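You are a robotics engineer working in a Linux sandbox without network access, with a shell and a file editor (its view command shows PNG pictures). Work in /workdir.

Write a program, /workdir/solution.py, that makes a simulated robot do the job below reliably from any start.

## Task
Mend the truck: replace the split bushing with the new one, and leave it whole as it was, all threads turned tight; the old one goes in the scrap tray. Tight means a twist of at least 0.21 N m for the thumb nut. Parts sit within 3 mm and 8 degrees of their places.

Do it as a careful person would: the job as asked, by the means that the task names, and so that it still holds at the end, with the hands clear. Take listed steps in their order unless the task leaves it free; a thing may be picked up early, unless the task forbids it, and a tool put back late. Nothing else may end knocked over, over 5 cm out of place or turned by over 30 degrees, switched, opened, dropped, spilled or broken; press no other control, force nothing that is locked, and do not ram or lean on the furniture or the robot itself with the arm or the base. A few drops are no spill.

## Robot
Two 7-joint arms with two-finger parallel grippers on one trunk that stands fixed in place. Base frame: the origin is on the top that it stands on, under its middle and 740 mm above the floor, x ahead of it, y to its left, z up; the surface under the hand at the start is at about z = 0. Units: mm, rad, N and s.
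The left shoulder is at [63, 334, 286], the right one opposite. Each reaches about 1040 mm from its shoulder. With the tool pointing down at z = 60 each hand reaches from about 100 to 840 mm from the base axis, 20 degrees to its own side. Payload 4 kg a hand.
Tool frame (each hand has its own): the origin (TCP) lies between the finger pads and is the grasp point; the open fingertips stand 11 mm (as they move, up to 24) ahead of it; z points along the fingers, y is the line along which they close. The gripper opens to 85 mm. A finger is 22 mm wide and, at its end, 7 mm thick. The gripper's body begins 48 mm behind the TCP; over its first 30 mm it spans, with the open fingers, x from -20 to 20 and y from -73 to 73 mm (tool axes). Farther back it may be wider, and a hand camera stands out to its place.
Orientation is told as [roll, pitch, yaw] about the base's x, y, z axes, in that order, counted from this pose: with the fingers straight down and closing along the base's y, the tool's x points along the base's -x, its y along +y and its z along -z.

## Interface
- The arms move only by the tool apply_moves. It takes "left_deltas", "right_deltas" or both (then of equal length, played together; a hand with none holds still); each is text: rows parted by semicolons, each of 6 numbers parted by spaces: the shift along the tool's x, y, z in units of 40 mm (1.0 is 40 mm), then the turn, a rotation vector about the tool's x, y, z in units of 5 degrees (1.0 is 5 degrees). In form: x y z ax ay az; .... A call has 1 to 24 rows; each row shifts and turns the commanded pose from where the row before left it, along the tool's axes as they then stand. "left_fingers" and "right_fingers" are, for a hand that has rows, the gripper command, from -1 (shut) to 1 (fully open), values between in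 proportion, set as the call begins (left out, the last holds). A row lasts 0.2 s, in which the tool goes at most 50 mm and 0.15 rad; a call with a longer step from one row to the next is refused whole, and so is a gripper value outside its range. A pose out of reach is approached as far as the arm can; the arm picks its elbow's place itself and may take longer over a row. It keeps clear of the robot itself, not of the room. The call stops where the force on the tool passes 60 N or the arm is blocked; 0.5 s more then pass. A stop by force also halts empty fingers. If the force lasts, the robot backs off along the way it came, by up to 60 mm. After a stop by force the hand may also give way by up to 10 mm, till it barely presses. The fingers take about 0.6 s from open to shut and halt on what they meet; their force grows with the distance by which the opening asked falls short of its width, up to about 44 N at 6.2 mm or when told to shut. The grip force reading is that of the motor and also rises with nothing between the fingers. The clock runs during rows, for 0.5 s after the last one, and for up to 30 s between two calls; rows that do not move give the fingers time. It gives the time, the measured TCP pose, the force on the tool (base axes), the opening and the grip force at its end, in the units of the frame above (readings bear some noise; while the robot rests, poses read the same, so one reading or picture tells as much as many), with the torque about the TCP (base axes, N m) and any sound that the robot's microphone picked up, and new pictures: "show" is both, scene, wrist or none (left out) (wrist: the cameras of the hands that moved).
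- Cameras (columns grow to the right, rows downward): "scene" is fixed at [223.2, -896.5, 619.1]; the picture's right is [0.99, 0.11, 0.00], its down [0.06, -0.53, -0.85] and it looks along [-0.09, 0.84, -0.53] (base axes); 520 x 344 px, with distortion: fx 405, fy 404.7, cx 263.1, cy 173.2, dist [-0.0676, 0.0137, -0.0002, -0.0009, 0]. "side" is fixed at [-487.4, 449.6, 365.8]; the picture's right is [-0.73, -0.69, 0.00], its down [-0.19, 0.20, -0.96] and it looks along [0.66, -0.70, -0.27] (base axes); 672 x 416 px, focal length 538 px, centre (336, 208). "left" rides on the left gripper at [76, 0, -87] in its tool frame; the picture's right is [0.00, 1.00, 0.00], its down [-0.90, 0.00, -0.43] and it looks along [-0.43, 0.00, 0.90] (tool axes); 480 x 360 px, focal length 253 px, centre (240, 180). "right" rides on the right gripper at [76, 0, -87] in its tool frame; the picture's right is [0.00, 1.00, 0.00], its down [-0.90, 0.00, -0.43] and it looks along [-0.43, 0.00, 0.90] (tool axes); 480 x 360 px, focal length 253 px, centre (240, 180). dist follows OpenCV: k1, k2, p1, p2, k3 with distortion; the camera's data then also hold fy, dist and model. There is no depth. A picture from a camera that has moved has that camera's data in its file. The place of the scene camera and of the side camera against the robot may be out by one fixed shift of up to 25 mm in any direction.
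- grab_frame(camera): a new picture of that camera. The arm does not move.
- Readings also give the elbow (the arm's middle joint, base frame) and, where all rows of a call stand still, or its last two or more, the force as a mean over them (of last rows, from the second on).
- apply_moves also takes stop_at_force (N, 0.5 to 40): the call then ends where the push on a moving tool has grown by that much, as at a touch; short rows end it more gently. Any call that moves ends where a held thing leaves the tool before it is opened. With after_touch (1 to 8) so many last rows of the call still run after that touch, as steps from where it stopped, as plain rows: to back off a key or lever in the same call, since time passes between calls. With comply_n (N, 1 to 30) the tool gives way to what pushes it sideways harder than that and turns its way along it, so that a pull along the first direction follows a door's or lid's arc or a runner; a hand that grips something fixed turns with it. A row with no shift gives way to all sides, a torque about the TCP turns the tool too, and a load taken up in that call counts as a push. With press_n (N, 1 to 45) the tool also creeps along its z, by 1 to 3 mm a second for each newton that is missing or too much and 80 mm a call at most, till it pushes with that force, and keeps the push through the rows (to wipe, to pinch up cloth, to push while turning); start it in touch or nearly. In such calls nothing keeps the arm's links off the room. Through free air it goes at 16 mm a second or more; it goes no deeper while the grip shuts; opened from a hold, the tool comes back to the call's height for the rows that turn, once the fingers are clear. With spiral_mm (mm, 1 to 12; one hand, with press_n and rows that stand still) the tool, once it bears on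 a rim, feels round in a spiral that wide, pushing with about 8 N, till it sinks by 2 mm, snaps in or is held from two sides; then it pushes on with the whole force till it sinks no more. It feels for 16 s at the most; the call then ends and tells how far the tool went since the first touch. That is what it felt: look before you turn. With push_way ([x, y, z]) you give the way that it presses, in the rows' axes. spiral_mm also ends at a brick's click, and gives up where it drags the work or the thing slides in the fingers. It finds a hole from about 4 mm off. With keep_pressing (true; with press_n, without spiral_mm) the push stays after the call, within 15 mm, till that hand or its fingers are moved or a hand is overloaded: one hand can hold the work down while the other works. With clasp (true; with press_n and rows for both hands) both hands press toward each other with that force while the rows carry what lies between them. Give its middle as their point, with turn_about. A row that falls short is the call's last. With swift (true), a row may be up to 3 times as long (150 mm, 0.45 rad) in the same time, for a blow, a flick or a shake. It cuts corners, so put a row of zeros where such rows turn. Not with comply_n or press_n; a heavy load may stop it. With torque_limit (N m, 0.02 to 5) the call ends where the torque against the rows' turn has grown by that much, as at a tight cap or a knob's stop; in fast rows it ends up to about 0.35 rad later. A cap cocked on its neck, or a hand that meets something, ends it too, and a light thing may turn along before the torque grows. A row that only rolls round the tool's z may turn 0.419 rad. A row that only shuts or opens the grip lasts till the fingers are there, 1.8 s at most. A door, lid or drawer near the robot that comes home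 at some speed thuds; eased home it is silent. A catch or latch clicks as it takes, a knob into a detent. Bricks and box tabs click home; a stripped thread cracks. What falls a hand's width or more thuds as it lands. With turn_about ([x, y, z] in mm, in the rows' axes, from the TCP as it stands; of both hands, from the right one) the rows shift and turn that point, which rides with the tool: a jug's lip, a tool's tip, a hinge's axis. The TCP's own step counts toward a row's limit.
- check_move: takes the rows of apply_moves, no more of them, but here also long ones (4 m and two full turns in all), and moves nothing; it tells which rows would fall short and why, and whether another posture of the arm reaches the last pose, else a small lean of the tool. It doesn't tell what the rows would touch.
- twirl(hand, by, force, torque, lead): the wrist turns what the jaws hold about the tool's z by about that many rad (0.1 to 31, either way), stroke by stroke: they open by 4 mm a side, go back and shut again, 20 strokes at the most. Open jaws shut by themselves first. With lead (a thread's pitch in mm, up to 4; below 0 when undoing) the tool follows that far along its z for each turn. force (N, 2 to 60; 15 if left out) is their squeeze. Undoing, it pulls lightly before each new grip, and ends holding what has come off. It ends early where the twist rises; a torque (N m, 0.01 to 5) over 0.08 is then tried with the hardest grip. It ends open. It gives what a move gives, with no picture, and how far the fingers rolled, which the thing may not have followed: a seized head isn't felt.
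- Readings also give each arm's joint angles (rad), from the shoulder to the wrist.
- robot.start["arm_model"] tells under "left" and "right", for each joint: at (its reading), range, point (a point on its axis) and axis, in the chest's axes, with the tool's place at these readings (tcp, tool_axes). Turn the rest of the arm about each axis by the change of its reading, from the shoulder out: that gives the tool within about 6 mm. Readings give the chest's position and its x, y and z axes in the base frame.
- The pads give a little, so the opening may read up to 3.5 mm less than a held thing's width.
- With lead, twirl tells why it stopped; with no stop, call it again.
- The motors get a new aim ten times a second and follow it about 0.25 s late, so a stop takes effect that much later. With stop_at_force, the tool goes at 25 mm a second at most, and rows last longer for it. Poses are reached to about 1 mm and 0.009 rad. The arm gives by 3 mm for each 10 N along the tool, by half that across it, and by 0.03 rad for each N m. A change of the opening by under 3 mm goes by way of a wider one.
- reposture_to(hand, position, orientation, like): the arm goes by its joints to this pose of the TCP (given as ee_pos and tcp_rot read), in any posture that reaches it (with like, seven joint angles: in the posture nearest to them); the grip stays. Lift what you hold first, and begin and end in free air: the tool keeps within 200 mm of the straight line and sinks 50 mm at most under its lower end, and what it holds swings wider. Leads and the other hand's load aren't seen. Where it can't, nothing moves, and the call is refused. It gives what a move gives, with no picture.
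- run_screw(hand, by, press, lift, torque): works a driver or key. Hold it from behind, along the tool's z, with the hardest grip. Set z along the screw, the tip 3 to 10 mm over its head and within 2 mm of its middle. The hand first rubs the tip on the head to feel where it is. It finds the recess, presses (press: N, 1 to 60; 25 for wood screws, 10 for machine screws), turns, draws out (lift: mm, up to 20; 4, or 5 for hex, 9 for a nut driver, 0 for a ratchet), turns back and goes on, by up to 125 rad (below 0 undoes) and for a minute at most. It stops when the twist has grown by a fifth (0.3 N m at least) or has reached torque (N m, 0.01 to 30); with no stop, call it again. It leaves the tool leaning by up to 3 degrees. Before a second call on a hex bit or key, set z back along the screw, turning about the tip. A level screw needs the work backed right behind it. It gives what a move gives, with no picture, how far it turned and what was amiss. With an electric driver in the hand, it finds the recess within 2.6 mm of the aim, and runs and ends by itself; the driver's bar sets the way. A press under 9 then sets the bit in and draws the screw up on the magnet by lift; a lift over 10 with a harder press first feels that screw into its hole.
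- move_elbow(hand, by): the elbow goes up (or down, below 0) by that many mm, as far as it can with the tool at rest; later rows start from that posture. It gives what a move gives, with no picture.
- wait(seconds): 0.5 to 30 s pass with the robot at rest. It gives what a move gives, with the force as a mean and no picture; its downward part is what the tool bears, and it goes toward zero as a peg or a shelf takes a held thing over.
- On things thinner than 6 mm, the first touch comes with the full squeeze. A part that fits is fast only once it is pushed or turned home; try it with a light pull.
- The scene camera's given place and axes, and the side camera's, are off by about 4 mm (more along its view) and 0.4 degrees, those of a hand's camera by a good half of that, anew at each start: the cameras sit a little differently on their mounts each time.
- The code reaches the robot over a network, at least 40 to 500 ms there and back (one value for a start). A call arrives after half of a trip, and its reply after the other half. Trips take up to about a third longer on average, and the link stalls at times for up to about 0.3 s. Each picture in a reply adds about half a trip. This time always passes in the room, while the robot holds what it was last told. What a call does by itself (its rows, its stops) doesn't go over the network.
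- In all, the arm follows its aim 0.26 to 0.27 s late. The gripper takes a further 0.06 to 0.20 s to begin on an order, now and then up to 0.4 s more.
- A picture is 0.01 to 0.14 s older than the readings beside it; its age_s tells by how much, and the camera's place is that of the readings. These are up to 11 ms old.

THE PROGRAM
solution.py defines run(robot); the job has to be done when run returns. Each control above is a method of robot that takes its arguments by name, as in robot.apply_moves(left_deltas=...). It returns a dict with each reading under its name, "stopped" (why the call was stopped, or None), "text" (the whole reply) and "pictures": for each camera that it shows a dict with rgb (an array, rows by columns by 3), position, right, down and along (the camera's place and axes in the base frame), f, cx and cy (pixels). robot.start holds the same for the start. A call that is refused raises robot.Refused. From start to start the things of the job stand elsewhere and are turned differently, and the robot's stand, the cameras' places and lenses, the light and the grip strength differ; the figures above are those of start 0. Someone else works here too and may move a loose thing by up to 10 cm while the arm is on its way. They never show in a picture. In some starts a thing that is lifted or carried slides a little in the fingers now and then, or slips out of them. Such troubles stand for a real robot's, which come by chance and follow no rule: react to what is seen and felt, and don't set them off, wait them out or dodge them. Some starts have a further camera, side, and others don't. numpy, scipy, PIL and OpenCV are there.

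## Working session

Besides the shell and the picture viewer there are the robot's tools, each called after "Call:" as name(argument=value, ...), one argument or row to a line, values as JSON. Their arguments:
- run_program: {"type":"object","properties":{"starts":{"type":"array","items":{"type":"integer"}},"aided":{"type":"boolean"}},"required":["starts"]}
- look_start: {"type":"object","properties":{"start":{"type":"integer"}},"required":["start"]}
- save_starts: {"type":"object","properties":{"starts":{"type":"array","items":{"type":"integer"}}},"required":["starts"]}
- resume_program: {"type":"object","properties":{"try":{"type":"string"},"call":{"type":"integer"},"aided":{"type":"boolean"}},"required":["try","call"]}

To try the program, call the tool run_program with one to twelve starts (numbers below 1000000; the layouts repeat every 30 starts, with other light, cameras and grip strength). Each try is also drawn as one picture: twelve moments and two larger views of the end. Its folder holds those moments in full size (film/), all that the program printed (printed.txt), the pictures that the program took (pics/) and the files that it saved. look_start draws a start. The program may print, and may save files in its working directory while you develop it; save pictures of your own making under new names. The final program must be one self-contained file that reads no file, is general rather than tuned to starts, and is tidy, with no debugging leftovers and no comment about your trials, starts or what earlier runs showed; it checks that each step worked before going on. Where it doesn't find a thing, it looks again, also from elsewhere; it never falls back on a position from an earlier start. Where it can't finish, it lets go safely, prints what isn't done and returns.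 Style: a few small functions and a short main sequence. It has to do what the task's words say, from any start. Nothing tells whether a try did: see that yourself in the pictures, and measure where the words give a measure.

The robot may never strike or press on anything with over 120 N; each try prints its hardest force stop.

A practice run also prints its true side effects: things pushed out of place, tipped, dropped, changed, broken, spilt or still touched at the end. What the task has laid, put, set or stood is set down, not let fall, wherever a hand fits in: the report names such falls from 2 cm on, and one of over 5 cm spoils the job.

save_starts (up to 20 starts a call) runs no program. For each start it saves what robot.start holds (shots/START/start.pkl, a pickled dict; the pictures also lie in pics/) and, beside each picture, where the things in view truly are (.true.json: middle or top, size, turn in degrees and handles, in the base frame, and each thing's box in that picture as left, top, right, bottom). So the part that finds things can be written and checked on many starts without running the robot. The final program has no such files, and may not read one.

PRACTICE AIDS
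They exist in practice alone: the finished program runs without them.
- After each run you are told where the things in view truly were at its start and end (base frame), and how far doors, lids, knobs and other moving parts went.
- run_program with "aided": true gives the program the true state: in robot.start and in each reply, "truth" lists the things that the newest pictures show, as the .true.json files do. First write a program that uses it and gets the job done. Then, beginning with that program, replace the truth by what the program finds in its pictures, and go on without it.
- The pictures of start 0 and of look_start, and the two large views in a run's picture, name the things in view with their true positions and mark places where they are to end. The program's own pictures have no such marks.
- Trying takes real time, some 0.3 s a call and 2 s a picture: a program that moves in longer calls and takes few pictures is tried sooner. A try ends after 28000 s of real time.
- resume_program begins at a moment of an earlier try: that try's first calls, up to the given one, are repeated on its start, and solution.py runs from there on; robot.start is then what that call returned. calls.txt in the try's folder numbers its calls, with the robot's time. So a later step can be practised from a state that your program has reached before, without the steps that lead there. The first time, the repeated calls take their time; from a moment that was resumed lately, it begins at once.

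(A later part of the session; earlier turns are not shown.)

View /workdir/viz/s.png

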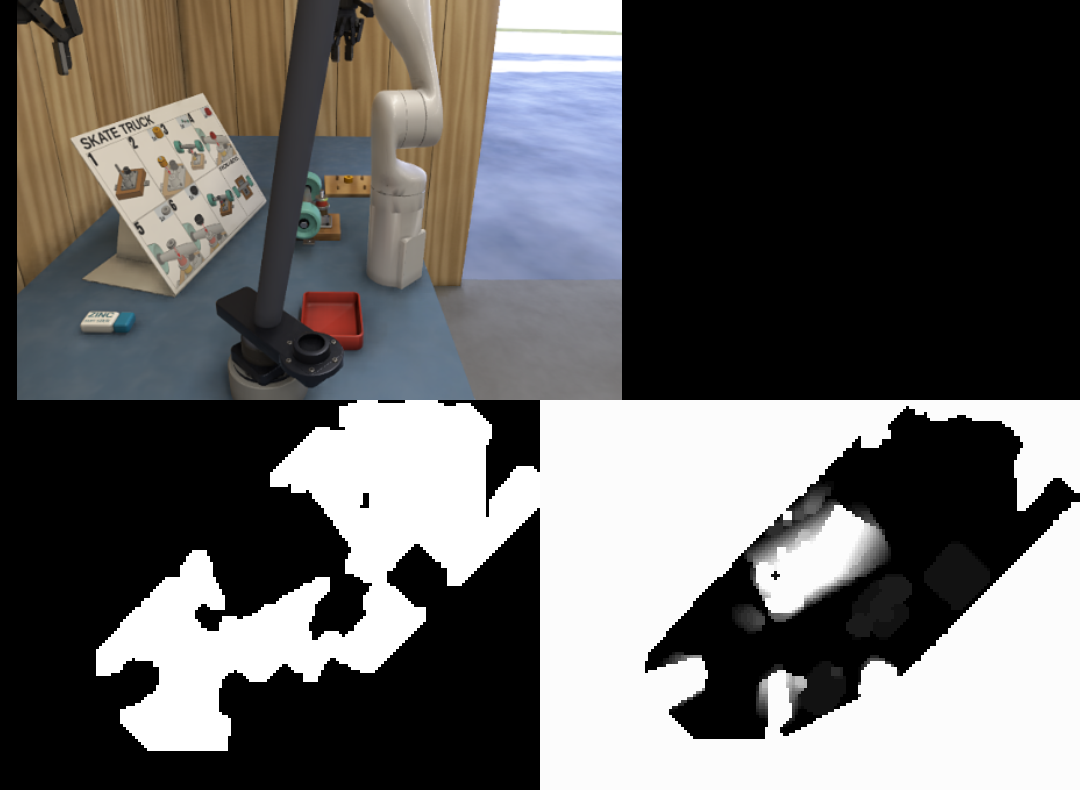

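```bash
cd /workdir && ls && wc -l src/*.py && cat src/0_debug.py src/1_geo.py src/2_arm.py
```

```text
dev
log.txt
pics
runs
shots
solution.py
src
src_018
src_020
src_022
start0
viz
   34 src/0_debug.py
  127 src/1_geo.py
  179 src/2_arm.py
  112 src/3_view.py
  104 src/4_fit.py
  263 src/5_things.py
  557 src/6_job.py
 1376 total
import builtins, json, sys, warnings
warnings.filterwarnings("ignore", "Gimbal")
import numpy as np
np.set_printoptions(suppress=True, precision=2, linewidth=250)
LOG = sys.stdout if "dev/" in sys.argv[0] else open("log.txt", "w")
LOOKS = None
def log(*a):
    builtins.print(" ".join(map(str, a)).replace("np.float32", "").replace("np.float64", "").replace("array", ""), file=LOG, flush=True)
def print(*a):
    log("!!", *a)
    if LOG is not sys.stdout: builtins.print(*a)
def log_move(a, n):
    r = a.reply
    extra = [l[:130] for l in r["text"].split("\n") if l and not l.startswith(("left_", "right_", "chest", "time", "left joints allow", "right joints allow", "truth"))]
    yaw, tilt = yaw_and_tilt(a.pose[:3, :3])
    f = sys._getframe(2); names = []
    while f and len(names) < 2 and f.f_code.co_name != "run":
        if f.f_code.co_name not in ("<genexpr>", "move", "play", "go", "<lambda>", "feel"): names.append(f.f_code.co_name)
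        f = f.f_back
    log(f"{r['time']:6.1f} {'<'.join(names):20s} {a.side[0]}{n:3d} {a.position} e{(a.position - a.aim[:3, 3]).round(1)} y{yaw / DEG:.1f} t{np.linalg.norm(tilt) / DEG:.1f} F{a.force.round(1)} Tz{a.torque[2]} w{a.width} sw{a.swivel() / DEG:.0f} j{[round(x / DEG) for x in a.joints]}", in_hand(a), extra or "")
def show(p):
    return None if p is None else f"{p[:3, 3].round(1)} {Rotation.from_matrix(p[:3, :3]).as_euler('xyz', True).round(1)}"
def log_truth(arm, reply):
    global LOOKS
    LOOKS = LOOKS or open("looks.jsonl", "w")
    LOOKS.write(json.dumps(dict(side=arm.side, truth=reply.get("truth", []), err=list(arm.camera_error), pose=arm.pose.tolist(), load=arm.load and arm.load.name,
                                held=None if arm.held is None else arm.held.tolist(), caller=sys._getframe(2).f_code.co_name), default=str) + "\n"); LOOKS.flush()
    t = [f"{t['name'].split()[-1 if 'bush' not in t['name'] else 0]}{[round(x) for x in t['centre']]}y{t['yaw']:.0f}t{t['tilt']}" for t in reply.get("truth", []) if any(k in t["name"] for k in ("bushing", "nut", "washer", "hanger"))]
    log(f"       look", " ".join(t))
def in_hand(a):
    for t in a.reply.get("truth", []):
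        if a.load and t["name"] == a.load.name:
            return f"H{carry(inv(a.pose), t['centre']).round(1)}t{t['tilt']}"
    return ""
"""Replaces the split bushing of a skateboard truck and builds the truck up again.

Poses are 4x4 matrices in the base frame (mm, rad). Things are found in the hand cameras'
pictures, by fitting their edges.
"""
import contextlib
import itertools
import math

import cv2
import numpy as np
from numpy.linalg import inv, norm
from scipy import ndimage
from scipy.signal import fftconvolve
from scipy.spatial.transform import Rotation

TAU = 2 * math.pi
DEG = math.pi / 180
X, Y, UP = np.eye(3)
DOWN = np.diag([-1.0, 1.0, -1.0])
STILL = np.zeros(6)

# The robot: link lengths, the shut fingertips' lead, and points on the hand's hull (tool frame).
WRIST, UPPER_ARM, FOREARM, TIPS = 310.0, 421.0, 314.0, 23.9
HAND = np.array([(x, side * y, z) for side in (-1, 1) for xs, y, z in (
    ((-11, 11), 22, 22), ((-15, 15), 50, -12), ((-25, 0, 25), 73, -50), ((60, 100), 45, -75), ((100,), 10, -75),
    *((xs, y, z) for z in range(-310, -100, 40) for xs, y in (((-50, 50), 10), ((-30, 30), 40)))) for x in xs])

# The truck: heights on the kingpin, its thread, and the axle as seen from the hanger's ring.
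PIN_TOP, THREAD_TOP, PITCH, HOLE = 94.6, 88.0, 1.5, 4.85
AXLE = np.array([32.8, 0.0, 11.5])
TIGHT = 0.33

# The wrist's roll at the two ends of a stroke on the nut.
WOUND, UNWOUND = 300 * DEG, 60 * DEG

# How far from a guessed outline an edge is sought (pixels), round by round.
NEAR = (5, 4, 3, 2.5, 2, 1.5, 1.5)
FAR = (14, 14, 10, 10, 7) + NEAR


class Failure(Exception):
    """The job cannot go on."""


class Trouble(Failure):
    """A step did not work and may be tried again."""


class Lost(Failure):
    """A thing is nowhere to be seen."""


def turn(vector):
    return Rotation.from_rotvec(np.array(vector, float)).as_matrix()


def way(angle):
    return np.array([math.cos(angle), math.sin(angle), 0.0])


def frame(position=(0, 0, 0), axes=np.eye(3)):
    pose = np.eye(4)
    pose[:3, :3], pose[:3, 3] = axes, position
    return pose


def shifted(pose, shift):
    return frame(pose[:3, 3] + shift, pose[:3, :3])


def at_height(pose, z):
    return shifted(pose, (z - pose[2, 3]) * UP)


def backed(tool, distance):
    return shifted(tool, -distance * tool[:3, 2])


def spun(pose, angle):
    return pose @ frame(axes=turn(UP * angle))


def spins(angles):
    return [spun(np.eye(4), angle) for angle in angles]


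def carry(pose, points):
    return np.asarray(points, float) @ pose[:3, :3].T + pose[:3, 3]


def step_of(row):
    return frame(row[:3], turn(row[3:]))


def row_between(start, end):
    step = inv(start) @ end
    return np.r_[step[:3, 3], Rotation.from_matrix(step[:3, :3]).as_rotvec()]


def rows_along(poses):
    return [row_between(start, end) for start, end in zip(poses, poses[1:])]


def alike(pose, other, distance, angle):
    row = row_between(pose, other)
    return norm(row[:3]) < distance and norm(row[3:]) < angle


def attitude(yaw, lean=0.0):
    """Tool axes with the fingers down, leaning about their closing line (camera side up)."""
    return turn(UP * yaw) @ turn(Y * lean) @ DOWN


def yaw_and_tilt(axes):
    hinge = np.cross(-UP, axes[:, 2])
    tilt = hinge / max(norm(hinge), 1e-9) * math.atan2(norm(hinge), -axes[2, 2])
    level = turn(-tilt) @ axes
    return math.atan2(-level[1, 0], -level[0, 0]), tilt


def arm_pitches(radius, height):
    """How far upper arm and forearm point above the level, for a wrist at this place from the shoulder."""
    span, pitch = math.hypot(radius, height), math.atan2(height, radius)
    upper, fore = (math.acos(np.clip((a**2 + span**2 - b**2) / (2 * a * span), -1, 1))
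                   for a, b in ((UPPER_ARM, FOREARM), (FOREARM, UPPER_ARM)))
    return pitch + upper, pitch - fore


class Arm:
    """One arm: its readings, the pose that it was last told to take, what it holds, and its moves."""

    def __init__(self, robot, side):
        self.robot, self.side = robot, side
        self.shoulder = np.array([60.0, 330.0 if side == "left" else -330.0, 286.0])
        self.camera_error = STILL
        self.load = self.held = None
        self.read(robot.start)
        self.aim = self.pose
        self.home = at_height(self.pose, max(self.position[2], 350))
        self.tucked = self.from_polar(np.r_[270, self.polar(self.home)[1:]])

    def read(self, reply):
        def value(name):
            return np.array(reply[f"{self.side}_{name}"], float)
        self.reply = reply
        self.position, self.width, self.elbow = value("ee_pos"), float(value("width")), value("elbow")
        self.pose = frame(self.position, Rotation.from_euler("xyz", value("tcp_rot")).as_matrix() @ DOWN)
        self.joints, self.force = value("joint angles"), value("ft_force")
        self.torque = value("torque")  #DEBUG

    def load_height(self):
        return (self.pose @ self.held)[2, 3]

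    def look(self):
        reply = self.robot.grab_frame(camera=self.side)
        log_truth(self, reply)  #DEBUG
        return View(reply["pictures"][self.side], self.camera_error)

    def polar(self, pose):
        """The wrist's place about the shoulder (radius, bearing, height), the hand's roll and its tilt."""
        wrist = pose[:3, 3] - WRIST * pose[:3, 2] - self.shoulder
        bearing = math.atan2(wrist[1], wrist[0])
        yaw, tilt = yaw_and_tilt(pose[:3, :3])
        return np.r_[math.hypot(*wrist[:2]), bearing, wrist[2], (yaw - bearing) % TAU, tilt]

    def from_polar(self, p):
        axes = turn(p[4:]) @ attitude(p[1] + p[3])
        return frame(self.shoulder + p[0] * way(p[1]) + p[2] * UP + WRIST * axes[:, 2], axes)

    def upright(self, position, roll):
        """The tool's pose with the fingers straight down and the wrist rolled this far."""
        return frame(position, attitude(self.polar(frame(position, DOWN))[1] + roll))

    def reaches(self, pose):
        radius, bearing, height, roll = self.polar(pose)[:4]
        span = math.hypot(radius, height)
        if not (252 < span < 715 and radius > 150 and 28 * DEG < roll < 332 * DEG and abs(bearing) < 2.4):
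            return False
        pitch = arm_pitches(radius, height)[1]
        return (math.cos(pitch) * way(bearing) + math.sin(pitch) * UP) @ pose[:3, 2] > math.cos(1.95)

    def raised(self, pose, z):
        """The pose lifted to this height, or as near to it as the arm gets."""
        return next((at_height(pose, h) for h in np.arange(z, pose[2, 3], -15) if self.reaches(at_height(pose, h))), pose)

    def path(self, start, end, step=45.0):
        """Poses from start to end, round the shoulder and within the wrist's range."""
        a, b = self.polar(start), self.polar(end)
        count = max(1, math.ceil(norm(end[:3, 3] - start[:3, 3]) / step))
        while True:
            poses = [self.from_polar(a + (b - a) * i / count) for i in range(count + 1)]
            rows = np.array(rows_along(poses))
            excess = max(norm(rows[:, :3], axis=1).max() / step, norm(rows[:, 3:], axis=1).max() / 0.145)
            if excess < 1.001:
                return poses
            count = math.ceil(count * excess)

    def deltas(self, rows):
        unit = np.repeat([40.0, 5 * DEG], 3)
        return {f"{self.side}_deltas": "; ".join(" ".join(f"{v:.6f}" for v in row / unit) for row in rows)}

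    def crowds(self, pose):
        """Whether this arm's hand is in the way of the other one's at that pose."""
        return min(norm((backed(pose, back) - self.pose)[:2, 3]) for back in (0, WRIST)) < 190

    def can_follow(self, waypoints, other):
        poses = [self.aim]
        for waypoint in waypoints:
            leg = self.path(poses[-1], waypoint)[1:]
            if any(map(other.crowds, leg)):
                return False
            poses += leg[::-math.ceil(len(leg) * len(waypoints) / 24)][::-1]
        text = self.robot.check_move(**self.deltas(rows_along(poses)))["text"]
        log("       check", show(waypoints[-1]), text.split("\n")[-1][:160])  #DEBUG
        return "fall short" not in text

    def play(self, rows, **options):
        """Runs the rows and tells whether they were stopped or fell short."""
        self.read(self.robot.apply_moves(**self.deltas(rows), **options))
        for row in rows:
            self.aim = self.aim @ step_of(row)
        stopped = bool(self.reply["stopped"]) or "as far as the arm can" in self.reply["text"]
        log_move(self, len(rows))  #DEBUG
        if stopped:
            self.aim = self.pose
        elif np.any(rows) and norm(self.force[:2]) < 2 and -6 < self.force[2] < 2:
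            self.aim = self.aim @ step_of(0.3 * row_between(self.aim, self.pose))
        if self.load and (self.width < self.load.width - 7 or "left the tool" in self.reply["text"]):
            part = self.load
            self.release(part)
            raise Trouble(f"the {part.name} has slipped out of the fingers")
        return stopped

    def move(self, target, step=45.0, **options):
        rows = rows_along(self.path(self.aim, target, step)) + [STILL]
        return any(self.play(rows[i:i + 24], **options) for i in range(0, len(rows), 24))

    def feel(self, target, force, step=4.0):
        """Moves slowly towards the target and tells whether a touch ended that."""
        return self.move(target, step, stop_at_force=force)

    def slide(self, rise, force, step):
        """Feels its way up or down, past brief rubs and giving way sideways; tells whether it got through."""
        goal = self.aim[2, 3] + rise
        for _ in range(8):
            before = self.position[2]
            if not self.feel(at_height(shifted(self.aim, np.clip(0.3 * self.force, -1, 1)), goal), force, step):
                return True
            if abs(self.position[2] - before) < 1.5:
                break
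        return False

    def wiggle(self, radius, press):
        """Circles once or twice while bearing down, and tells how far the tool has sunk by that."""
        before = self.position[2]
        shifts = [radius * min(i / 5, 1, 10 - i / 2) * way(i * TAU / 8) - press * min(i / 8, 1) * UP for i in range(21)]
        poses = [shifted(self.aim, shift) for shift in shifts]
        self.play(rows_along(poses) + [STILL] * 3)
        return before - self.position[2]

    def go(self, target, step=45.0, within=4.0):
        for _ in range(3):
            if alike(self.pose, target, within, within * 0.7 * DEG):
                return
            self.move(target, step)
        if not alike(self.pose, target, 4.0, 3 * DEG):
            raise Trouble(f"the {self.side} hand does not get to {target[:3, 3].round()}")

    def roll(self, angle, **options):
        """Turns the tool about its z; a positive angle winds a nut on."""
        count = max(1, math.ceil(abs(angle) / 0.25))
        return self.play([np.r_[0, 0, 0, 0, 0, angle / count]] * count, **options)

    def fingers(self, width):
        self.play([STILL], **{f"{self.side}_fingers": width / 42.5 - 1})

    def shut_on(self, part):
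        """Squeezes the part fully, but leaves too wide a gap to catch the kingpin if the part is gone."""
        self.fingers(part.width - 9)
        return abs(self.width - part.width) < 2.2

    def release(self, part):
        """Opens the fingers and draws them clear of the part."""
        if self.load:
            part.pose, self.load = self.pose @ self.held, None
        self.fingers(part.opening)
        self.move(part.clear(self.aim, 60), 20)

    def swivel(self):  #DEBUG
        line = self.position - WRIST * self.pose[:3, 2] - self.shoulder  #DEBUG
        aside, elbow = np.cross(UP, line) / norm(line[:2]), self.elbow - self.shoulder  #DEBUG
        return math.atan2(elbow @ aside, elbow @ np.cross(line / norm(line), aside))  #DEBUG

    def settle(self):
        """Brings the elbow back over the line from shoulder to wrist, where it has drifted aside."""
        if abs(self.joints[2]) < 0.6:
            return
        radius, bearing, height, roll = self.polar(self.aim)[:4]
        upper, fore = arm_pitches(radius, height)
        mirror = -1 if self.side == "left" else 1
        like = [mirror * bearing, math.pi / 2 - upper, 0, upper - fore, 0, math.pi / 2 + fore, mirror * (roll - math.pi)]
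        angles = Rotation.from_matrix(self.aim[:3, :3] @ DOWN).as_euler("xyz")
        with contextlib.suppress(self.robot.Refused):
            self.read(self.robot.reposture_to(hand=self.side, position=self.aim[:3, 3].tolist(), orientation=angles.tolist(), like=like))
            log_move(self, 0)  #DEBUG
```

```bash
cd /workdir && cat src/3_view.py src/4_fit.py
```

```text
class View:
    """A picture of a hand camera with masks of its colours, and the camera's corrected pose."""

    def __init__(self, picture, error):
        axes = np.c_[picture["right"], picture["down"], picture["along"]]
        self.pose = frame(picture["position"], Rotation.from_matrix(axes).as_matrix()) @ step_of(error)
        self.focal, self.centre = picture["f"], np.array([picture["cx"], picture["cy"]]) - 0.5
        rgb = cv2.GaussianBlur(picture["rgb"].astype(np.float32), (0, 0), 0.7)
        self.tone = np.sqrt(rgb)
        hue, saturation, value = cv2.split(cv2.cvtColor(rgb, cv2.COLOR_RGB2HSV))
        self.table = table_mask(rgb)
        light = value / np.median(value[self.table] if self.table.any() else value)
        warm = (hue > 17) & (hue < 52)
        self.orange, self.wood = warm & (saturation > 0.62), warm & (saturation > 0.33)
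        self.brown = self.wood & (saturation < 0.75) & (light < 1.3)
        self.red = ((hue < 17) | (hue > 340)) & (saturation > 0.42)
        self.teal = (hue > 115) & (hue < 185) & (saturation > 0.2) & ~self.table
        self.black = light < 0.38
        self.dull = (light < 0.55) | ((saturation < 0.45) & (light < 1.3) & ~self.table)
        self.steel = (light > 0.45) & (saturation < 0.5)

    def project(self, points):
        local = (points - self.pose[:3, 3]) @ self.pose[:3, :3]
        return self.centre + self.focal * local[..., :2] / np.maximum(local[..., 2:], 1.0)

    def onto_level(self, pixels, z):
        rays = np.insert((np.atleast_2d(pixels) - self.centre) / self.focal, 2, 1.0, axis=1) @ self.pose[:3, :3].T
        return self.pose[:3, 3] + rays * (z - self.pose[2, 3]) / np.minimum(rays[:, 2:], -0.05)


def sample(image, pixels, outside=0.0):
    flat = np.clip(pixels.reshape(-1, pixels.shape[-2], 2), -9, 9999).astype(np.float32)
    values = cv2.remap(image.astype(np.float32, copy=False), flat, None, cv2.INTER_LINEAR, borderValue=[outside] * 3)
    return values.reshape(pixels.shape[:-1] + image.shape[2:])


def opened(mask, size=5):
    return cv2.morphologyEx(mask.astype(np.uint8), cv2.MORPH_OPEN, np.ones((size, size))) > 0


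def table_mask(rgb):
    """The pixels that show the bare table: smooth patches that are more blue-green than the floor."""
    logs = np.log(cv2.GaussianBlur(rgb, (0, 0), 1.2) + 4)
    channels = logs @ np.array([(-1.35, 1.7, -0.35), (-0.5, 1, -0.5), (0, 1, 0)]).T
    labels, count = ndimage.label(opened(norm(np.gradient(logs, axis=(0, 1)), axis=(0, 3)) < 0.03))
    index = np.arange(1, max(count, 1) + 1)
    area = ndimage.sum(labels > 0, labels, index)
    tint, green, light = (np.array(ndimage.median(channel, labels, index)) for channel in cv2.split(channels))
    main = (tint + 1.0 * ((area > 0.15 * area.max()) & (green < 0.2) & (light > 3.4))).argmax()
    like_main = (tint > tint[main] - 0.06) & (abs(green - green[main]) < 0.09) & (abs(light - light[main]) < 0.6)
    mask = np.r_[False, like_main & (area > 150)][labels] & (channels[..., 0] > tint[main] - 0.15)
    return ndimage.binary_dilation(opened(mask), iterations=2)


class Bench:
    """Maps of the table: where it is bare, and how high the things on it may be."""

    CELL, TOP = 10.0, 280.0
    CORNER = np.array([-300.0, -1000.0])
    CELLS = np.dstack(np.mgrid[0:130, 0:180]) * CELL + CORNER
    LEVELS = np.arange(0, TOP + 50, CELL)

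    def __init__(self):
        self.seen_through = np.zeros((len(self.LEVELS), *self.CELLS.shape[:2]), bool)
        self.votes, self.low = np.zeros((2, *self.CELLS.shape[:2]))
        self.height = self.bare = self.inland = None

    def add(self, view):
        """Space is free where the table is seen through it; wood and the red tray are low."""
        pixels = view.project(np.stack([np.insert(self.CELLS, 2, z, axis=2) for z in self.LEVELS]))
        table = sample(view.table, pixels, outside=-9)
        table[:, norm(self.CELLS - view.pose[:2, 3], axis=2) > 650] = -9
        clear_of_fingers = (table[0] >= 0) & (pixels[0, ..., 1] < 210)
        self.seen_through |= table > 0.9
        self.votes += np.where(table[0] > 0.5, 1.0, -0.6 * clear_of_fingers)
        self.low += (sample(view.wood | view.red, pixels[1]) - 0.4) * clear_of_fingers
        patches, count = ndimage.label(opened(self.votes > 0.5))
        sizes = np.bincount(patches.ravel()) * (np.arange(count + 1) > 0)
        self.bare = (sizes > 0.2 * sizes.max())[patches]
        outline = cv2.convexHull(np.argwhere(self.bare.T).astype(np.int32))
        on_table = cv2.fillConvexPoly(np.zeros(self.bare.shape, np.uint8), outline, 1) > 0
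        self.inland = ndimage.distance_transform_edt(on_table) * self.CELL
        clear = ndimage.minimum_filter1d(self.seen_through, 4, axis=0, origin=-2)
        height = np.where(clear.any(0), np.minimum(self.LEVELS[clear.argmax(0)], self.TOP), self.TOP)
        low = ndimage.binary_dilation(ndimage.binary_opening(self.low > 0.2), iterations=2)
        height = np.where(on_table & low & (self.votes < 0.5), np.minimum(height, 20), height)
        self.height = ndimage.maximum_filter(np.where(on_table, height, self.TOP), 3)

    def lower(self, pose, corner, opposite, height):
        """Notes that nothing unknown stands higher than this within a rectangle about the pose."""
        local = carry(inv(pose), np.insert(self.CELLS, 2, 0, axis=2))[..., :2]
        inside = ((local > corner) & (local < opposite)).all(2)
        self.height[inside] = np.minimum(self.height[inside], height)

    def viewpoints(self):
        """Places spread over the table, well away from its edges and any wall there."""
        places = []
        for place in self.CELLS[self.inland > 180]:
            if all(norm(place - other) > 240 for other in places):
                places.append(place)
        return [np.r_[place, 0] for place in places]

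    def cells(self, points):
        cells = np.round((points[..., :2] - self.CORNER) / self.CELL).astype(int)
        return tuple(np.moveaxis(np.clip(cells, 0, np.array(self.votes.shape) - 1), -1, 0))

    def heights_of(self, points):
        heights = np.zeros(self.votes.shape)
        np.maximum.at(heights, self.cells(points), points[:, 2])
        return ndimage.maximum_filter(heights, 3)


def rim(centre, normal, radius, hole=False):
    """Outline of a round face that looks along normal: gives points and tangents as seen from an eye."""
    centre, normal = np.array(centre, float), np.array(normal, float)
    angles = np.linspace(0, TAU, 36, endpoint=False)[:, None]
    spokes = np.cos(angles) * X + np.sin(angles) * np.cross(normal, X)

    def seen(eye):
        points = centre + radius * spokes
        visible = ((eye - points) @ normal > 0) | ((((eye - points) * spokes).sum(1) > 0) & (not hole))
        return points[visible], np.cross(normal, spokes)[visible]
    return seen


def barrel(start, end, radius, end_radius=None):
    """The two flanks of a cylinder or a slim cone, as seen from an eye."""
    line, radii = np.linspace(start, end, 9), np.linspace(radius, end_radius or radius, 9)[:, None]
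    axis = (line[-1] - line[0]) / norm(line[-1] - line[0])

    def seen(eye):
        across = np.cross(axis, eye - line[0])
        distance = norm(across)
        if distance < 2 * radius:
            return np.zeros((2, 0, 3))
        towards, sine = np.cross(across, axis) / distance, radius / distance
        flanks = [line + radii * (sine * towards + side * math.sqrt(1 - sine**2) * across / distance) for side in (-1, 1)]
        return np.concatenate(flanks), np.tile(axis, (2 * len(line), 1))
    return seen


def straight(start, end):
    line = np.linspace(start, end, 9)
    return lambda eye: (line, np.tile((line[-1] - line[0]) / norm(line[-1] - line[0]), (len(line), 1)))


def rectangle(left, right, half_width, z):
    """The straight stretches of a level rectangle's sides."""
    corners = np.array([(left, -half_width, z), (left, half_width, z), (right, half_width, z), (right, -half_width, z)])
    return [straight(0.85 * a + 0.15 * b, 0.15 * a + 0.85 * b) for a, b in zip(corners, np.roll(corners, 1, axis=0))]


def outline(view, shape, pose):
    """The shape's visible edge points (in its own frame), their pixels and the edges' normals there."""
    eye = carry(inv(pose), view.pose[:3, 3])
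    points, tangents = map(np.concatenate, zip(*(edge(eye) for edge in shape)))
    pixels = view.project(carry(pose, points))
    along = view.project(carry(pose, points + 0.1 * tangents)) - pixels
    normals = along[:, ::-1] * [1, -1] / (norm(along, axis=1, keepdims=True) + 1e-9)
    inside = ((pixels > 3) & (pixels < 2 * view.centre - 3)).all(1)
    return points[inside], pixels[inside], normals[inside]


def nearest_edges(view, pixels, normals, reach):
    """For each pixel, how far along its normal the picture has an edge, and how clear (0 to 1) that is."""
    offsets = np.arange(-reach - 1, reach + 1.01, 0.25)
    profiles = sample(view.tone, pixels[:, None] + offsets[:, None] * normals[:, None])
    slope = norm(profiles[:, 4:] - profiles[:, :-4], axis=2)
    peaks = (slope[:, 1:-1] >= slope[:, :-2]) & (slope[:, 1:-1] >= slope[:, 2:])
    offsets, slope = offsets[3:-3], slope[:, 1:-1] * peaks
    best = (np.sqrt(slope) * np.exp(-0.5 * (offsets / reach) ** 2)).argmax(1)
    strength = slope[np.arange(len(best)), best]
    return offsets[best], strength**2 / (strength**2 + 0.15**2)


def fit(views, shape, pose, leeway, camera_leeway=STILL, reaches=NEAR):
    """Moves the shape (and the camera on its mount) until its outline lies on the pictures' edges.

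    The leeways tell how far off pose and camera may be, in mm and rad along their own axes.
    Gives the pose, the share of the outline that lies on an edge, and the camera's correction.
    """
    scale = np.r_[leeway, camera_leeway]
    change, support = np.zeros(12), 0.0

    def pixels_of(view, points, change):
        camera = view.pose @ inv(step_of(scale[6:] * change[6:])) @ inv(view.pose)
        return view.project(carry(camera @ pose @ step_of(scale[:6] * change[:6]), points))

    for reach in reaches:
        slopes, gaps, weights = [], [], []
        for view in views:
            points, _, normals = outline(view, shape, pose @ step_of(scale[:6] * change[:6]))
            if len(points):
                pixels = pixels_of(view, points, change)
                gap, weight = nearest_edges(view, pixels, normals, reach)
                moves = [pixels_of(view, points, change + 1e-3 * unit) - pixels for unit in np.eye(12)]
                slopes.append((np.array(moves) * normals).sum(2).T * 1e3)
                gaps.append(gap), weights.append(weight)
        if not gaps:
            break
        slopes, gaps, weights = map(np.concatenate, (slopes, gaps, weights))
        support = np.sum(weights * (abs(gaps) < 0.9)) / max(len(gaps), 40)
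        step = np.zeros(12)
        for _ in range(4):
            trust = weights / (1 + ((gaps - slopes @ step) / (0.3 * reach)) ** 2) ** 2 / (0.5 * reach) ** 2
            step = np.linalg.solve(slopes.T @ (trust[:, None] * slopes) + np.eye(12), slopes.T @ (trust * gaps) - change)
        change += step
    return pose @ step_of(scale[:6] * change[:6]), support, scale[6:] * change[6:]


def best_fit(views, shape, guesses, leeway, reaches):
    """The best of the fits from several first guesses, and its support."""
    fits = [fit(views, shape, guess, leeway, reaches=reaches)[:2] for guess in guesses]
    return max(fits, key=lambda result: result[1], default=(None, 0.0))
```

```bash
cd /workdir && cat src/5_things.py
```

```text
def blobs(view, mask, level, least, most):
    """Boxes (middle, size, angle) on that level round a mask's patches with an area in this range (mm2)."""
    labels, count = ndimage.label(opened(mask))
    patches = [view.onto_level(np.argwhere(labels == i + 1)[:, ::-1], level)[:, :2] for i in range(count)]
    hulls = [cv2.convexHull(patch.astype(np.float32)) for patch in patches]
    return [cv2.minAreaRect(hull) for hull in hulls if least < cv2.contourArea(hull) < most]


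def ring_faces(view, mask, plane, radius, half, least):
    """Places on a plane, within half pixels of its origin, that show a rim, a hole and this colour between."""
    step = 0.9 * norm(plane[:3, 3] - view.pose[:3, 3]) / view.focal
    grid = np.insert(np.dstack(np.mgrid[-half:half + 1, -half:half + 1]) * step, 2, 0, axis=2)
    pixels = view.project(carry(plane, grid))
    down, across = np.gradient(sample(view.tone, pixels), axis=(0, 1))
    slopes = down + 1j * across
    edges = (slopes**2).sum(2) / ((abs(slopes) ** 2).sum(2) + 0.2**2)
    span = int(radius / step) + 4
    spokes = np.dot(np.dstack(np.mgrid[-span:span + 1, -span:span + 1]), (step, 1j * step))
    outer, inner = (np.exp(-((abs(spokes) - size) / step) ** 2) for size in (radius, HOLE))
    rims = (0.6 * outer / outer.sum() + 0.4 * inner / inner.sum()) * np.exp(-2j * np.angle(spokes))
    face = (abs(spokes) > HOLE + 1) & (abs(spokes) < radius - 1)
    coloured = fftconvolve(sample(mask, pixels), face / face.sum(), "same")
    score = fftconvolve(edges, rims, "same").real * np.minimum(coloured / 0.7, 1)
    peaks = (score == ndimage.maximum_filter(score, span)) & (score > least)
    return list(carry(plane, grid[peaks][np.argsort(-score[peaks])[:4]]))


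def wheel_pairs(view, level):
    """Frames on the table midway between two teal wheels, with y along their axle, facing either way."""
    wheels = [np.r_[box[0], 0] for box in blobs(view, view.teal, level, 900, 9000)]
    return [frame((a + b) / 2, turn(UP * math.atan2(a[0] - b[0], b[1] - a[1])))
            for a in wheels for b in wheels if 140 < norm(a - b) < 220]


def wheel_edges(middle):
    edges = []
    for out in (Y, -Y):
        edges += [barrel(middle + 80 * out, middle + 104 * out, 32.5), barrel(middle + 67 * out, middle + 70 * out, 10.4),
                  rim(middle + 70.7 * out, -out, 28.7, hole=True), rim(middle + 108.8 * out, out, 31.3)]
    return edges


class Thing:
    """Something to be found in pictures, from first guesses and by the fit of its edges."""

    pose, eye, tumbles, perched = None, None, 0, False
    leeway, least_support = (10, 10, 0, 0, 0, 0.1), 0.42

    def findings(self, views, doubt):
        """Poses that it may have, each with its support and the view that shows it."""
        return [(*fit([view], self.shape, guess, self.leeway, reaches=FAR)[:2], view)
                for view in views for guess in self.guesses(view)]

    def spot(self, views, doubt):
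        """Takes the best supported pose, if any is good enough; doubt marks unlikely places down."""
        results = [(support - doubt(pose), pose, view) for pose, support, view in self.findings(views, doubt)]
        support, pose, view = max(results, key=lambda result: result[0], default=(0.0, None, None))
        log(f"       find {self.name} in {len(views)}:", sorted([round(float(r[0]), 2) for r in results])[::-1][:6], show(pose))  #DEBUG
        if support > self.least_support:
            self.pose, self.eye = pose, view.pose[:3, 3]
        return support > self.least_support


class Truck(Thing):
    """The whole truck: origin on the table under the kingpin, x towards the axle."""

    name, axle = "truck", AXLE + 55 * UP
    shape = (wheel_edges(axle) + rectangle(-39.8, 89.6, 49.66, 16.5)
             + [rim(92.95 * UP, UP, 14.5), rim(PIN_TOP * UP, UP, 4.27, hole=True)])

    def guesses(self, view):
        return [pair @ frame(-AXLE[0] * X) for pair in wheel_pairs(view, self.axle[2])]


class Tray(Thing):
    name, floor = "scrap tray", 4.0
    shape = rectangle(-55, 55, 45, 28)

    def guesses(self, view):
        return [frame((*middle, 0), turn(UP * (angle + 90 * (size[1] > size[0])) * DEG))
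                for middle, size, angle in blobs(view, view.red, 28, 5000, 16000)]

    def holds(self, part):
        return (abs(carry(inv(self.pose), part.pose[:3, 3])) < (52, 42, 25)).all()


class Hanger(Thing):
    """Origin under the middle of its ring, x towards the axle and the tail by which it is held."""

    name, seat, stop, width, opening, room = "wheel hanger", 55.0, 55.0, 23.5, 36.0, 25.0
    leeway, lean = (8, 8, 5, 0.03, 0.12, 0.1), 12.5 * DEG
    pin_turns, pin_lean = (0.0,), 13 * DEG
    shape = wheel_edges(AXLE) + [rim(5.85 * UP, UP, 17.65, hole=True), rim(5.85 * UP, UP, 5.45, hole=True),
                                 straight((59.3, -9, 9.2), (59.3, 9, 9.2))]
    bulk = np.array([AXLE + (x, side * y, z) for x, z in ((-30, 10), (-15, 28), (15, 28), (30, 10), (0, -32))
                     for y in (72, 90, 108) for side in (-1, 1)]
                    + [AXLE + (0, y, 12) for y in range(-60, 61, 20)] + [(-12, 0, 6), (8, 0, 6), (55, 0, 10)])
    lying = frame(32.5 * UP, turn(Y * -24 * DEG)) @ frame(-AXLE)
    held = inv(frame(AXLE, attitude(0, lean)) @ frame((-26, 0, -4)))
    clear = staticmethod(backed)

    def guesses(self, view):
        rests = (self.lying, frame(self.seat * UP - AXLE[0] * X))
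        return [self.pose] + [pair @ rest for rest in rests for pair in wheel_pairs(view, carry(rest, AXLE)[2])]

    def grips(self):
        """The ways to hold it: the tool's lean, the turns that leave it the same, and its pose in the tool."""
        return [(self.lean, spins([0]), self.held)]

    def in_hand(self, view, expected):
        """Its pose in the fingers, or None if it has slid there."""
        pose, support, _ = fit([view], self.shape, expected, (5, 1, 5, 0.02, 0.12, 0.02), reaches=FAR)
        log(f"       grip {self.name} {support:.2f} {row_between(expected, pose)}")  #DEBUG
        return pose if support > 0.45 and alike(pose, expected, 4.5, 7 * DEG) else None


class Ring(Thing):
    """A round part with a hole: origin in the middle of its underside."""

    room, opening, least_support = 40.0, 42.0, 0.6
    turns, levels = np.arange(12) * 30 * DEG, (0, 14, 35, 55, 72, 88)

    def __init__(self, name, colours, seat, height, width, radii, sided=False, lift=1.2, pin_turns=turns, pin_lean=31 * DEG):
        self.name, self.colours, self.seat, self.stop, self.height, self.width = name, colours.split(), seat, seat, height, width
        self.radii, self.sided, self.lift, self.pin_turns, self.pin_lean = radii, sided, lift, pin_turns, pin_lean
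        self.shape = [rim((height - 0.2) * UP, UP, HOLE, hole=True), rim(0.2 * UP, -UP, HOLE, hole=True), *self.body()]
        self.bulk = np.array([(x, y, z) for x in (-9, 9) for y in (-9, 9) for z in (0, height)])
        self.rests = [np.eye(4), self.tilted(90 * DEG), frame(height * UP, turn(Y * math.pi))]

    def body(self):
        top, foot = (self.height - 0.4) * UP, 0.1 * UP
        return [rim(top, UP, self.radii[0]), rim(foot, -UP, self.radii[1]),
                barrel(foot + UP, top - UP, self.width / 2, self.radii[0] if self.sided else None)]

    def tilted(self, angle):
        return frame(self.width / 2 * UP, turn(Y * angle)) @ frame(-self.height / 2 * UP)

    @property
    def tumbles(self):
        """By how many quarter turns it lies off upright."""
        return round(1 - self.pose[2, 2])

    @property
    def lying(self):
        """How to set it down: upright or, if it has tumbled, so that it settles a quarter turn nearer to that."""
        return self.tilted((90 * self.tumbles - 68) * DEG) if self.tumbles else self.rests[0]

    @property
    def level(self):
        return (self.pose @ inv(self.rests[self.tumbles]))[2, 3]

    @property
    def perched(self):
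        """Whether it lies askew or up on the truck."""
        return self.level > 25 or abs(self.pose[2, 2] - self.rests[self.tumbles][2, 2]) > (0.005, 0.1)[self.tumbles % 2]

    @staticmethod
    def clear(tool, distance):
        return shifted(tool, distance * UP)

    def flat_guesses(self, view, levels, near=None):
        """Where it may lie flat: by its shape alone near a place, else also by its colour all over the view."""
        mask, middle, half = getattr(view, self.colours[0]), view.centre, 300
        if near is not None:
            mask, middle, half = np.ones(mask.shape), view.project(near), 30
        faces = zip(self.radii, self.rests[::2] if self.sided else self.rests[:1])
        return [frame(place - self.height * UP) @ rest for radius, rest in faces for level in levels for place in
                ring_faces(view, mask, frame(view.onto_level(middle, level + self.height)[0]), radius, half, 0.47)]

    def side_guesses(self, view):
        places = [box[0] for colour in self.colours for box in blobs(view, getattr(view, colour), self.width / 2, 200, 1500)]
        return [frame((*place, 0), turn(UP * yaw)) @ self.rests[1] for yaw in self.turns[:12 if self.sided else 6]
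                for place in places if self.height > 10 and norm(place - view.pose[:2, 3]) < 250]

    def refit(self, views, guess, tilt=0.0, reaches=NEAR):
        """The fit from a guess that lies flat or on its side; it may tilt from that by about so much."""
        leeway = (5, 5, 12, tilt, tilt, 0) if abs(guess[2, 2]) > 0.7 else (4, 6, 6, 0.3, tilt, 0)
        return fit(views, self.shape, guess, leeway, reaches=reaches)[:2]

    def candidates(self, view, doubt, levels):
        """Fits in one view, in rounds: where it last was, flat anywhere, and on its side."""
        def fits(guesses, reaches=NEAR):
            return [(*self.refit([view], guess, 0, reaches), view) for guess in guesses if doubt(guess) < 0.3]

        if self.pose is not None:
            yield fits(self.flat_guesses(view, levels, carry(self.pose, self.height / 2 * UP)))
        yield fits(self.flat_guesses(view, levels))
        yield [(pose, support - 0.08, view) for pose, support, _ in fits(self.side_guesses(view), (7,) + NEAR)]

    def findings(self, views, doubt):
        if len(views) > 1:
            found = [result for view in views for results in self.candidates(view, doubt, self.levels) for result in results]
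            return self.cross_checked(found, views)
        found = []
        if views and self.pose is not None and (self.perched or self.tumbles):
            return [(*fit(views, self.shape, self.pose, (2, 2, 2, 0.03, 0.03, 0))[:2], views[0])]
        for results in self.candidates(views[0], doubt, self.levels[:2]) if views else []:
            found += results
            if any(support - doubt(pose) > 0.78 for pose, support, _ in found):
                break
        return found

    def jointly(self, views, guess, tilt, reaches):
        """The fit to all views at once, rated by the two that show it best."""
        pose = self.refit(views, guess, tilt, reaches)[0]
        supports = sorted(fit([view], self.shape, pose, STILL, reaches=(1.5,))[1] for view in views)
        return pose, np.mean(supports[-2:]) - 0.2 * tilt, min(views, key=lambda view: norm((view.pose - pose)[:3, 3]))

    def cross_checked(self, found, views):
        """Fits at the places on which most views agree: either way up, also askew, and from a little aside."""
        middles = np.array([carry(pose, self.height / 2 * UP) for pose, _, _ in found]).reshape(-1, 3)
        near = norm((middles[:, None] - middles) * (1, 1, 0.5), axis=2) < 7
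        votes = sum(np.max(near * [support * (seer is view) for _, support, seer in found], axis=1, initial=0) for view in views)
        distinct = []
        for i in np.argsort(-votes - [support for _, support, _ in found]):
            if not any(near[i, j] and abs(found[i][0][:3, 2] @ found[j][0][:3, 2]) > 0.9 for j in distinct):
                distinct.append(i)
        results = [self.jointly(views, found[i][0] @ side, tilt, FAR[2:])
                   for i in distinct[:10] for side in self.rests[:3 if self.sided else 1:2] for tilt in (0.0, 0.25)]
        best = sorted(results, key=lambda result: -result[1])[:3]
        return results + [self.jointly(views, shifted(pose, sign * shift), 0.25, NEAR)
                          for pose, _, _ in best for shift in np.diag([2, 2, 4]) for sign in (-1, 1)]

    def bring_to(self, level):
        """Corrects the pose along the line of sight, so that it rests on this level."""
        line = self.pose[:3, 3] + self.height * self.pose[:3, 2] - self.eye
        self.pose = shifted(self.pose, line / line[2] * (level - self.level))

    def grip(self, lean, lift=None):
        """The tool's pose with the fingertips just above what the part rests on, and well down over its rim."""
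        lift, slope = lift or self.lift, abs(math.tan(lean)) + 1e-9
        aside = max(11 * math.cos(lean) - (self.height - 3 - lift) / slope, 0)
        return backed(frame((-math.copysign(aside, lean), 0, lift + 11 * abs(math.sin(lean))), attitude(0, lean)), TIPS)

    def grips(self):
        """As for the hanger; a tumbled ring is held so that the hand can tip it over."""
        turns = spins(np.arange(24) * 15 * DEG)
        if self.tumbles == 1:
            turns = turns[:1] + [frame(self.height * UP, turn(X * math.pi))] * (not self.sided)
        if self.tumbles:
            return [(lean, turns, inv(spin @ self.grip(lean, 2)) @ self.rests[self.tumbles])
                    for lean, spin in zip(np.array([-8, -22, -40, 32, 45]) * DEG, spins([math.pi] * 3 + [0] * 2))]
        return [(lean, turns, inv(self.grip(lean))) for lean in np.array([0, 5, -5, 10, -10, 20, -20, 30, -30, 45]) * DEG]

    def in_hand(self, view, expected):
        """Its pose in the fingers, or None if it has slid there."""
        top = expected @ frame(self.height * UP)
        faces = ring_faces(view, np.ones(view.table.shape), top, self.radii[0], 65, 0.3)
        log(f"       grip {self.name}", [carry(inv(top), f).round(1)[:2] for f in faces])  #DEBUG
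        if not faces or norm(faces[0] - top[:3, 3]) > 3.2:
            return None
        return fit([view], self.shape, shifted(expected, faces[0] - top[:3, 3]), (1, 0.5, 0.3, 0, 0.02, 0), reaches=NEAR[2:])[0]


class Nut(Ring):
    """A knurled head on a narrow collar, which shows only from the side and from below."""

    def body(self):
        collar = rim(0.3 * UP, -UP, self.radii[1])
        return [rim(14.9 * UP, UP, self.radii[0]), rim(5.2 * UP, -UP, 14.3), barrel(6 * UP, 14 * UP, self.width / 2),
                lambda eye: collar(eye) if eye[2] < 0.45 * norm(eye) else np.zeros((2, 0, 3))]
```

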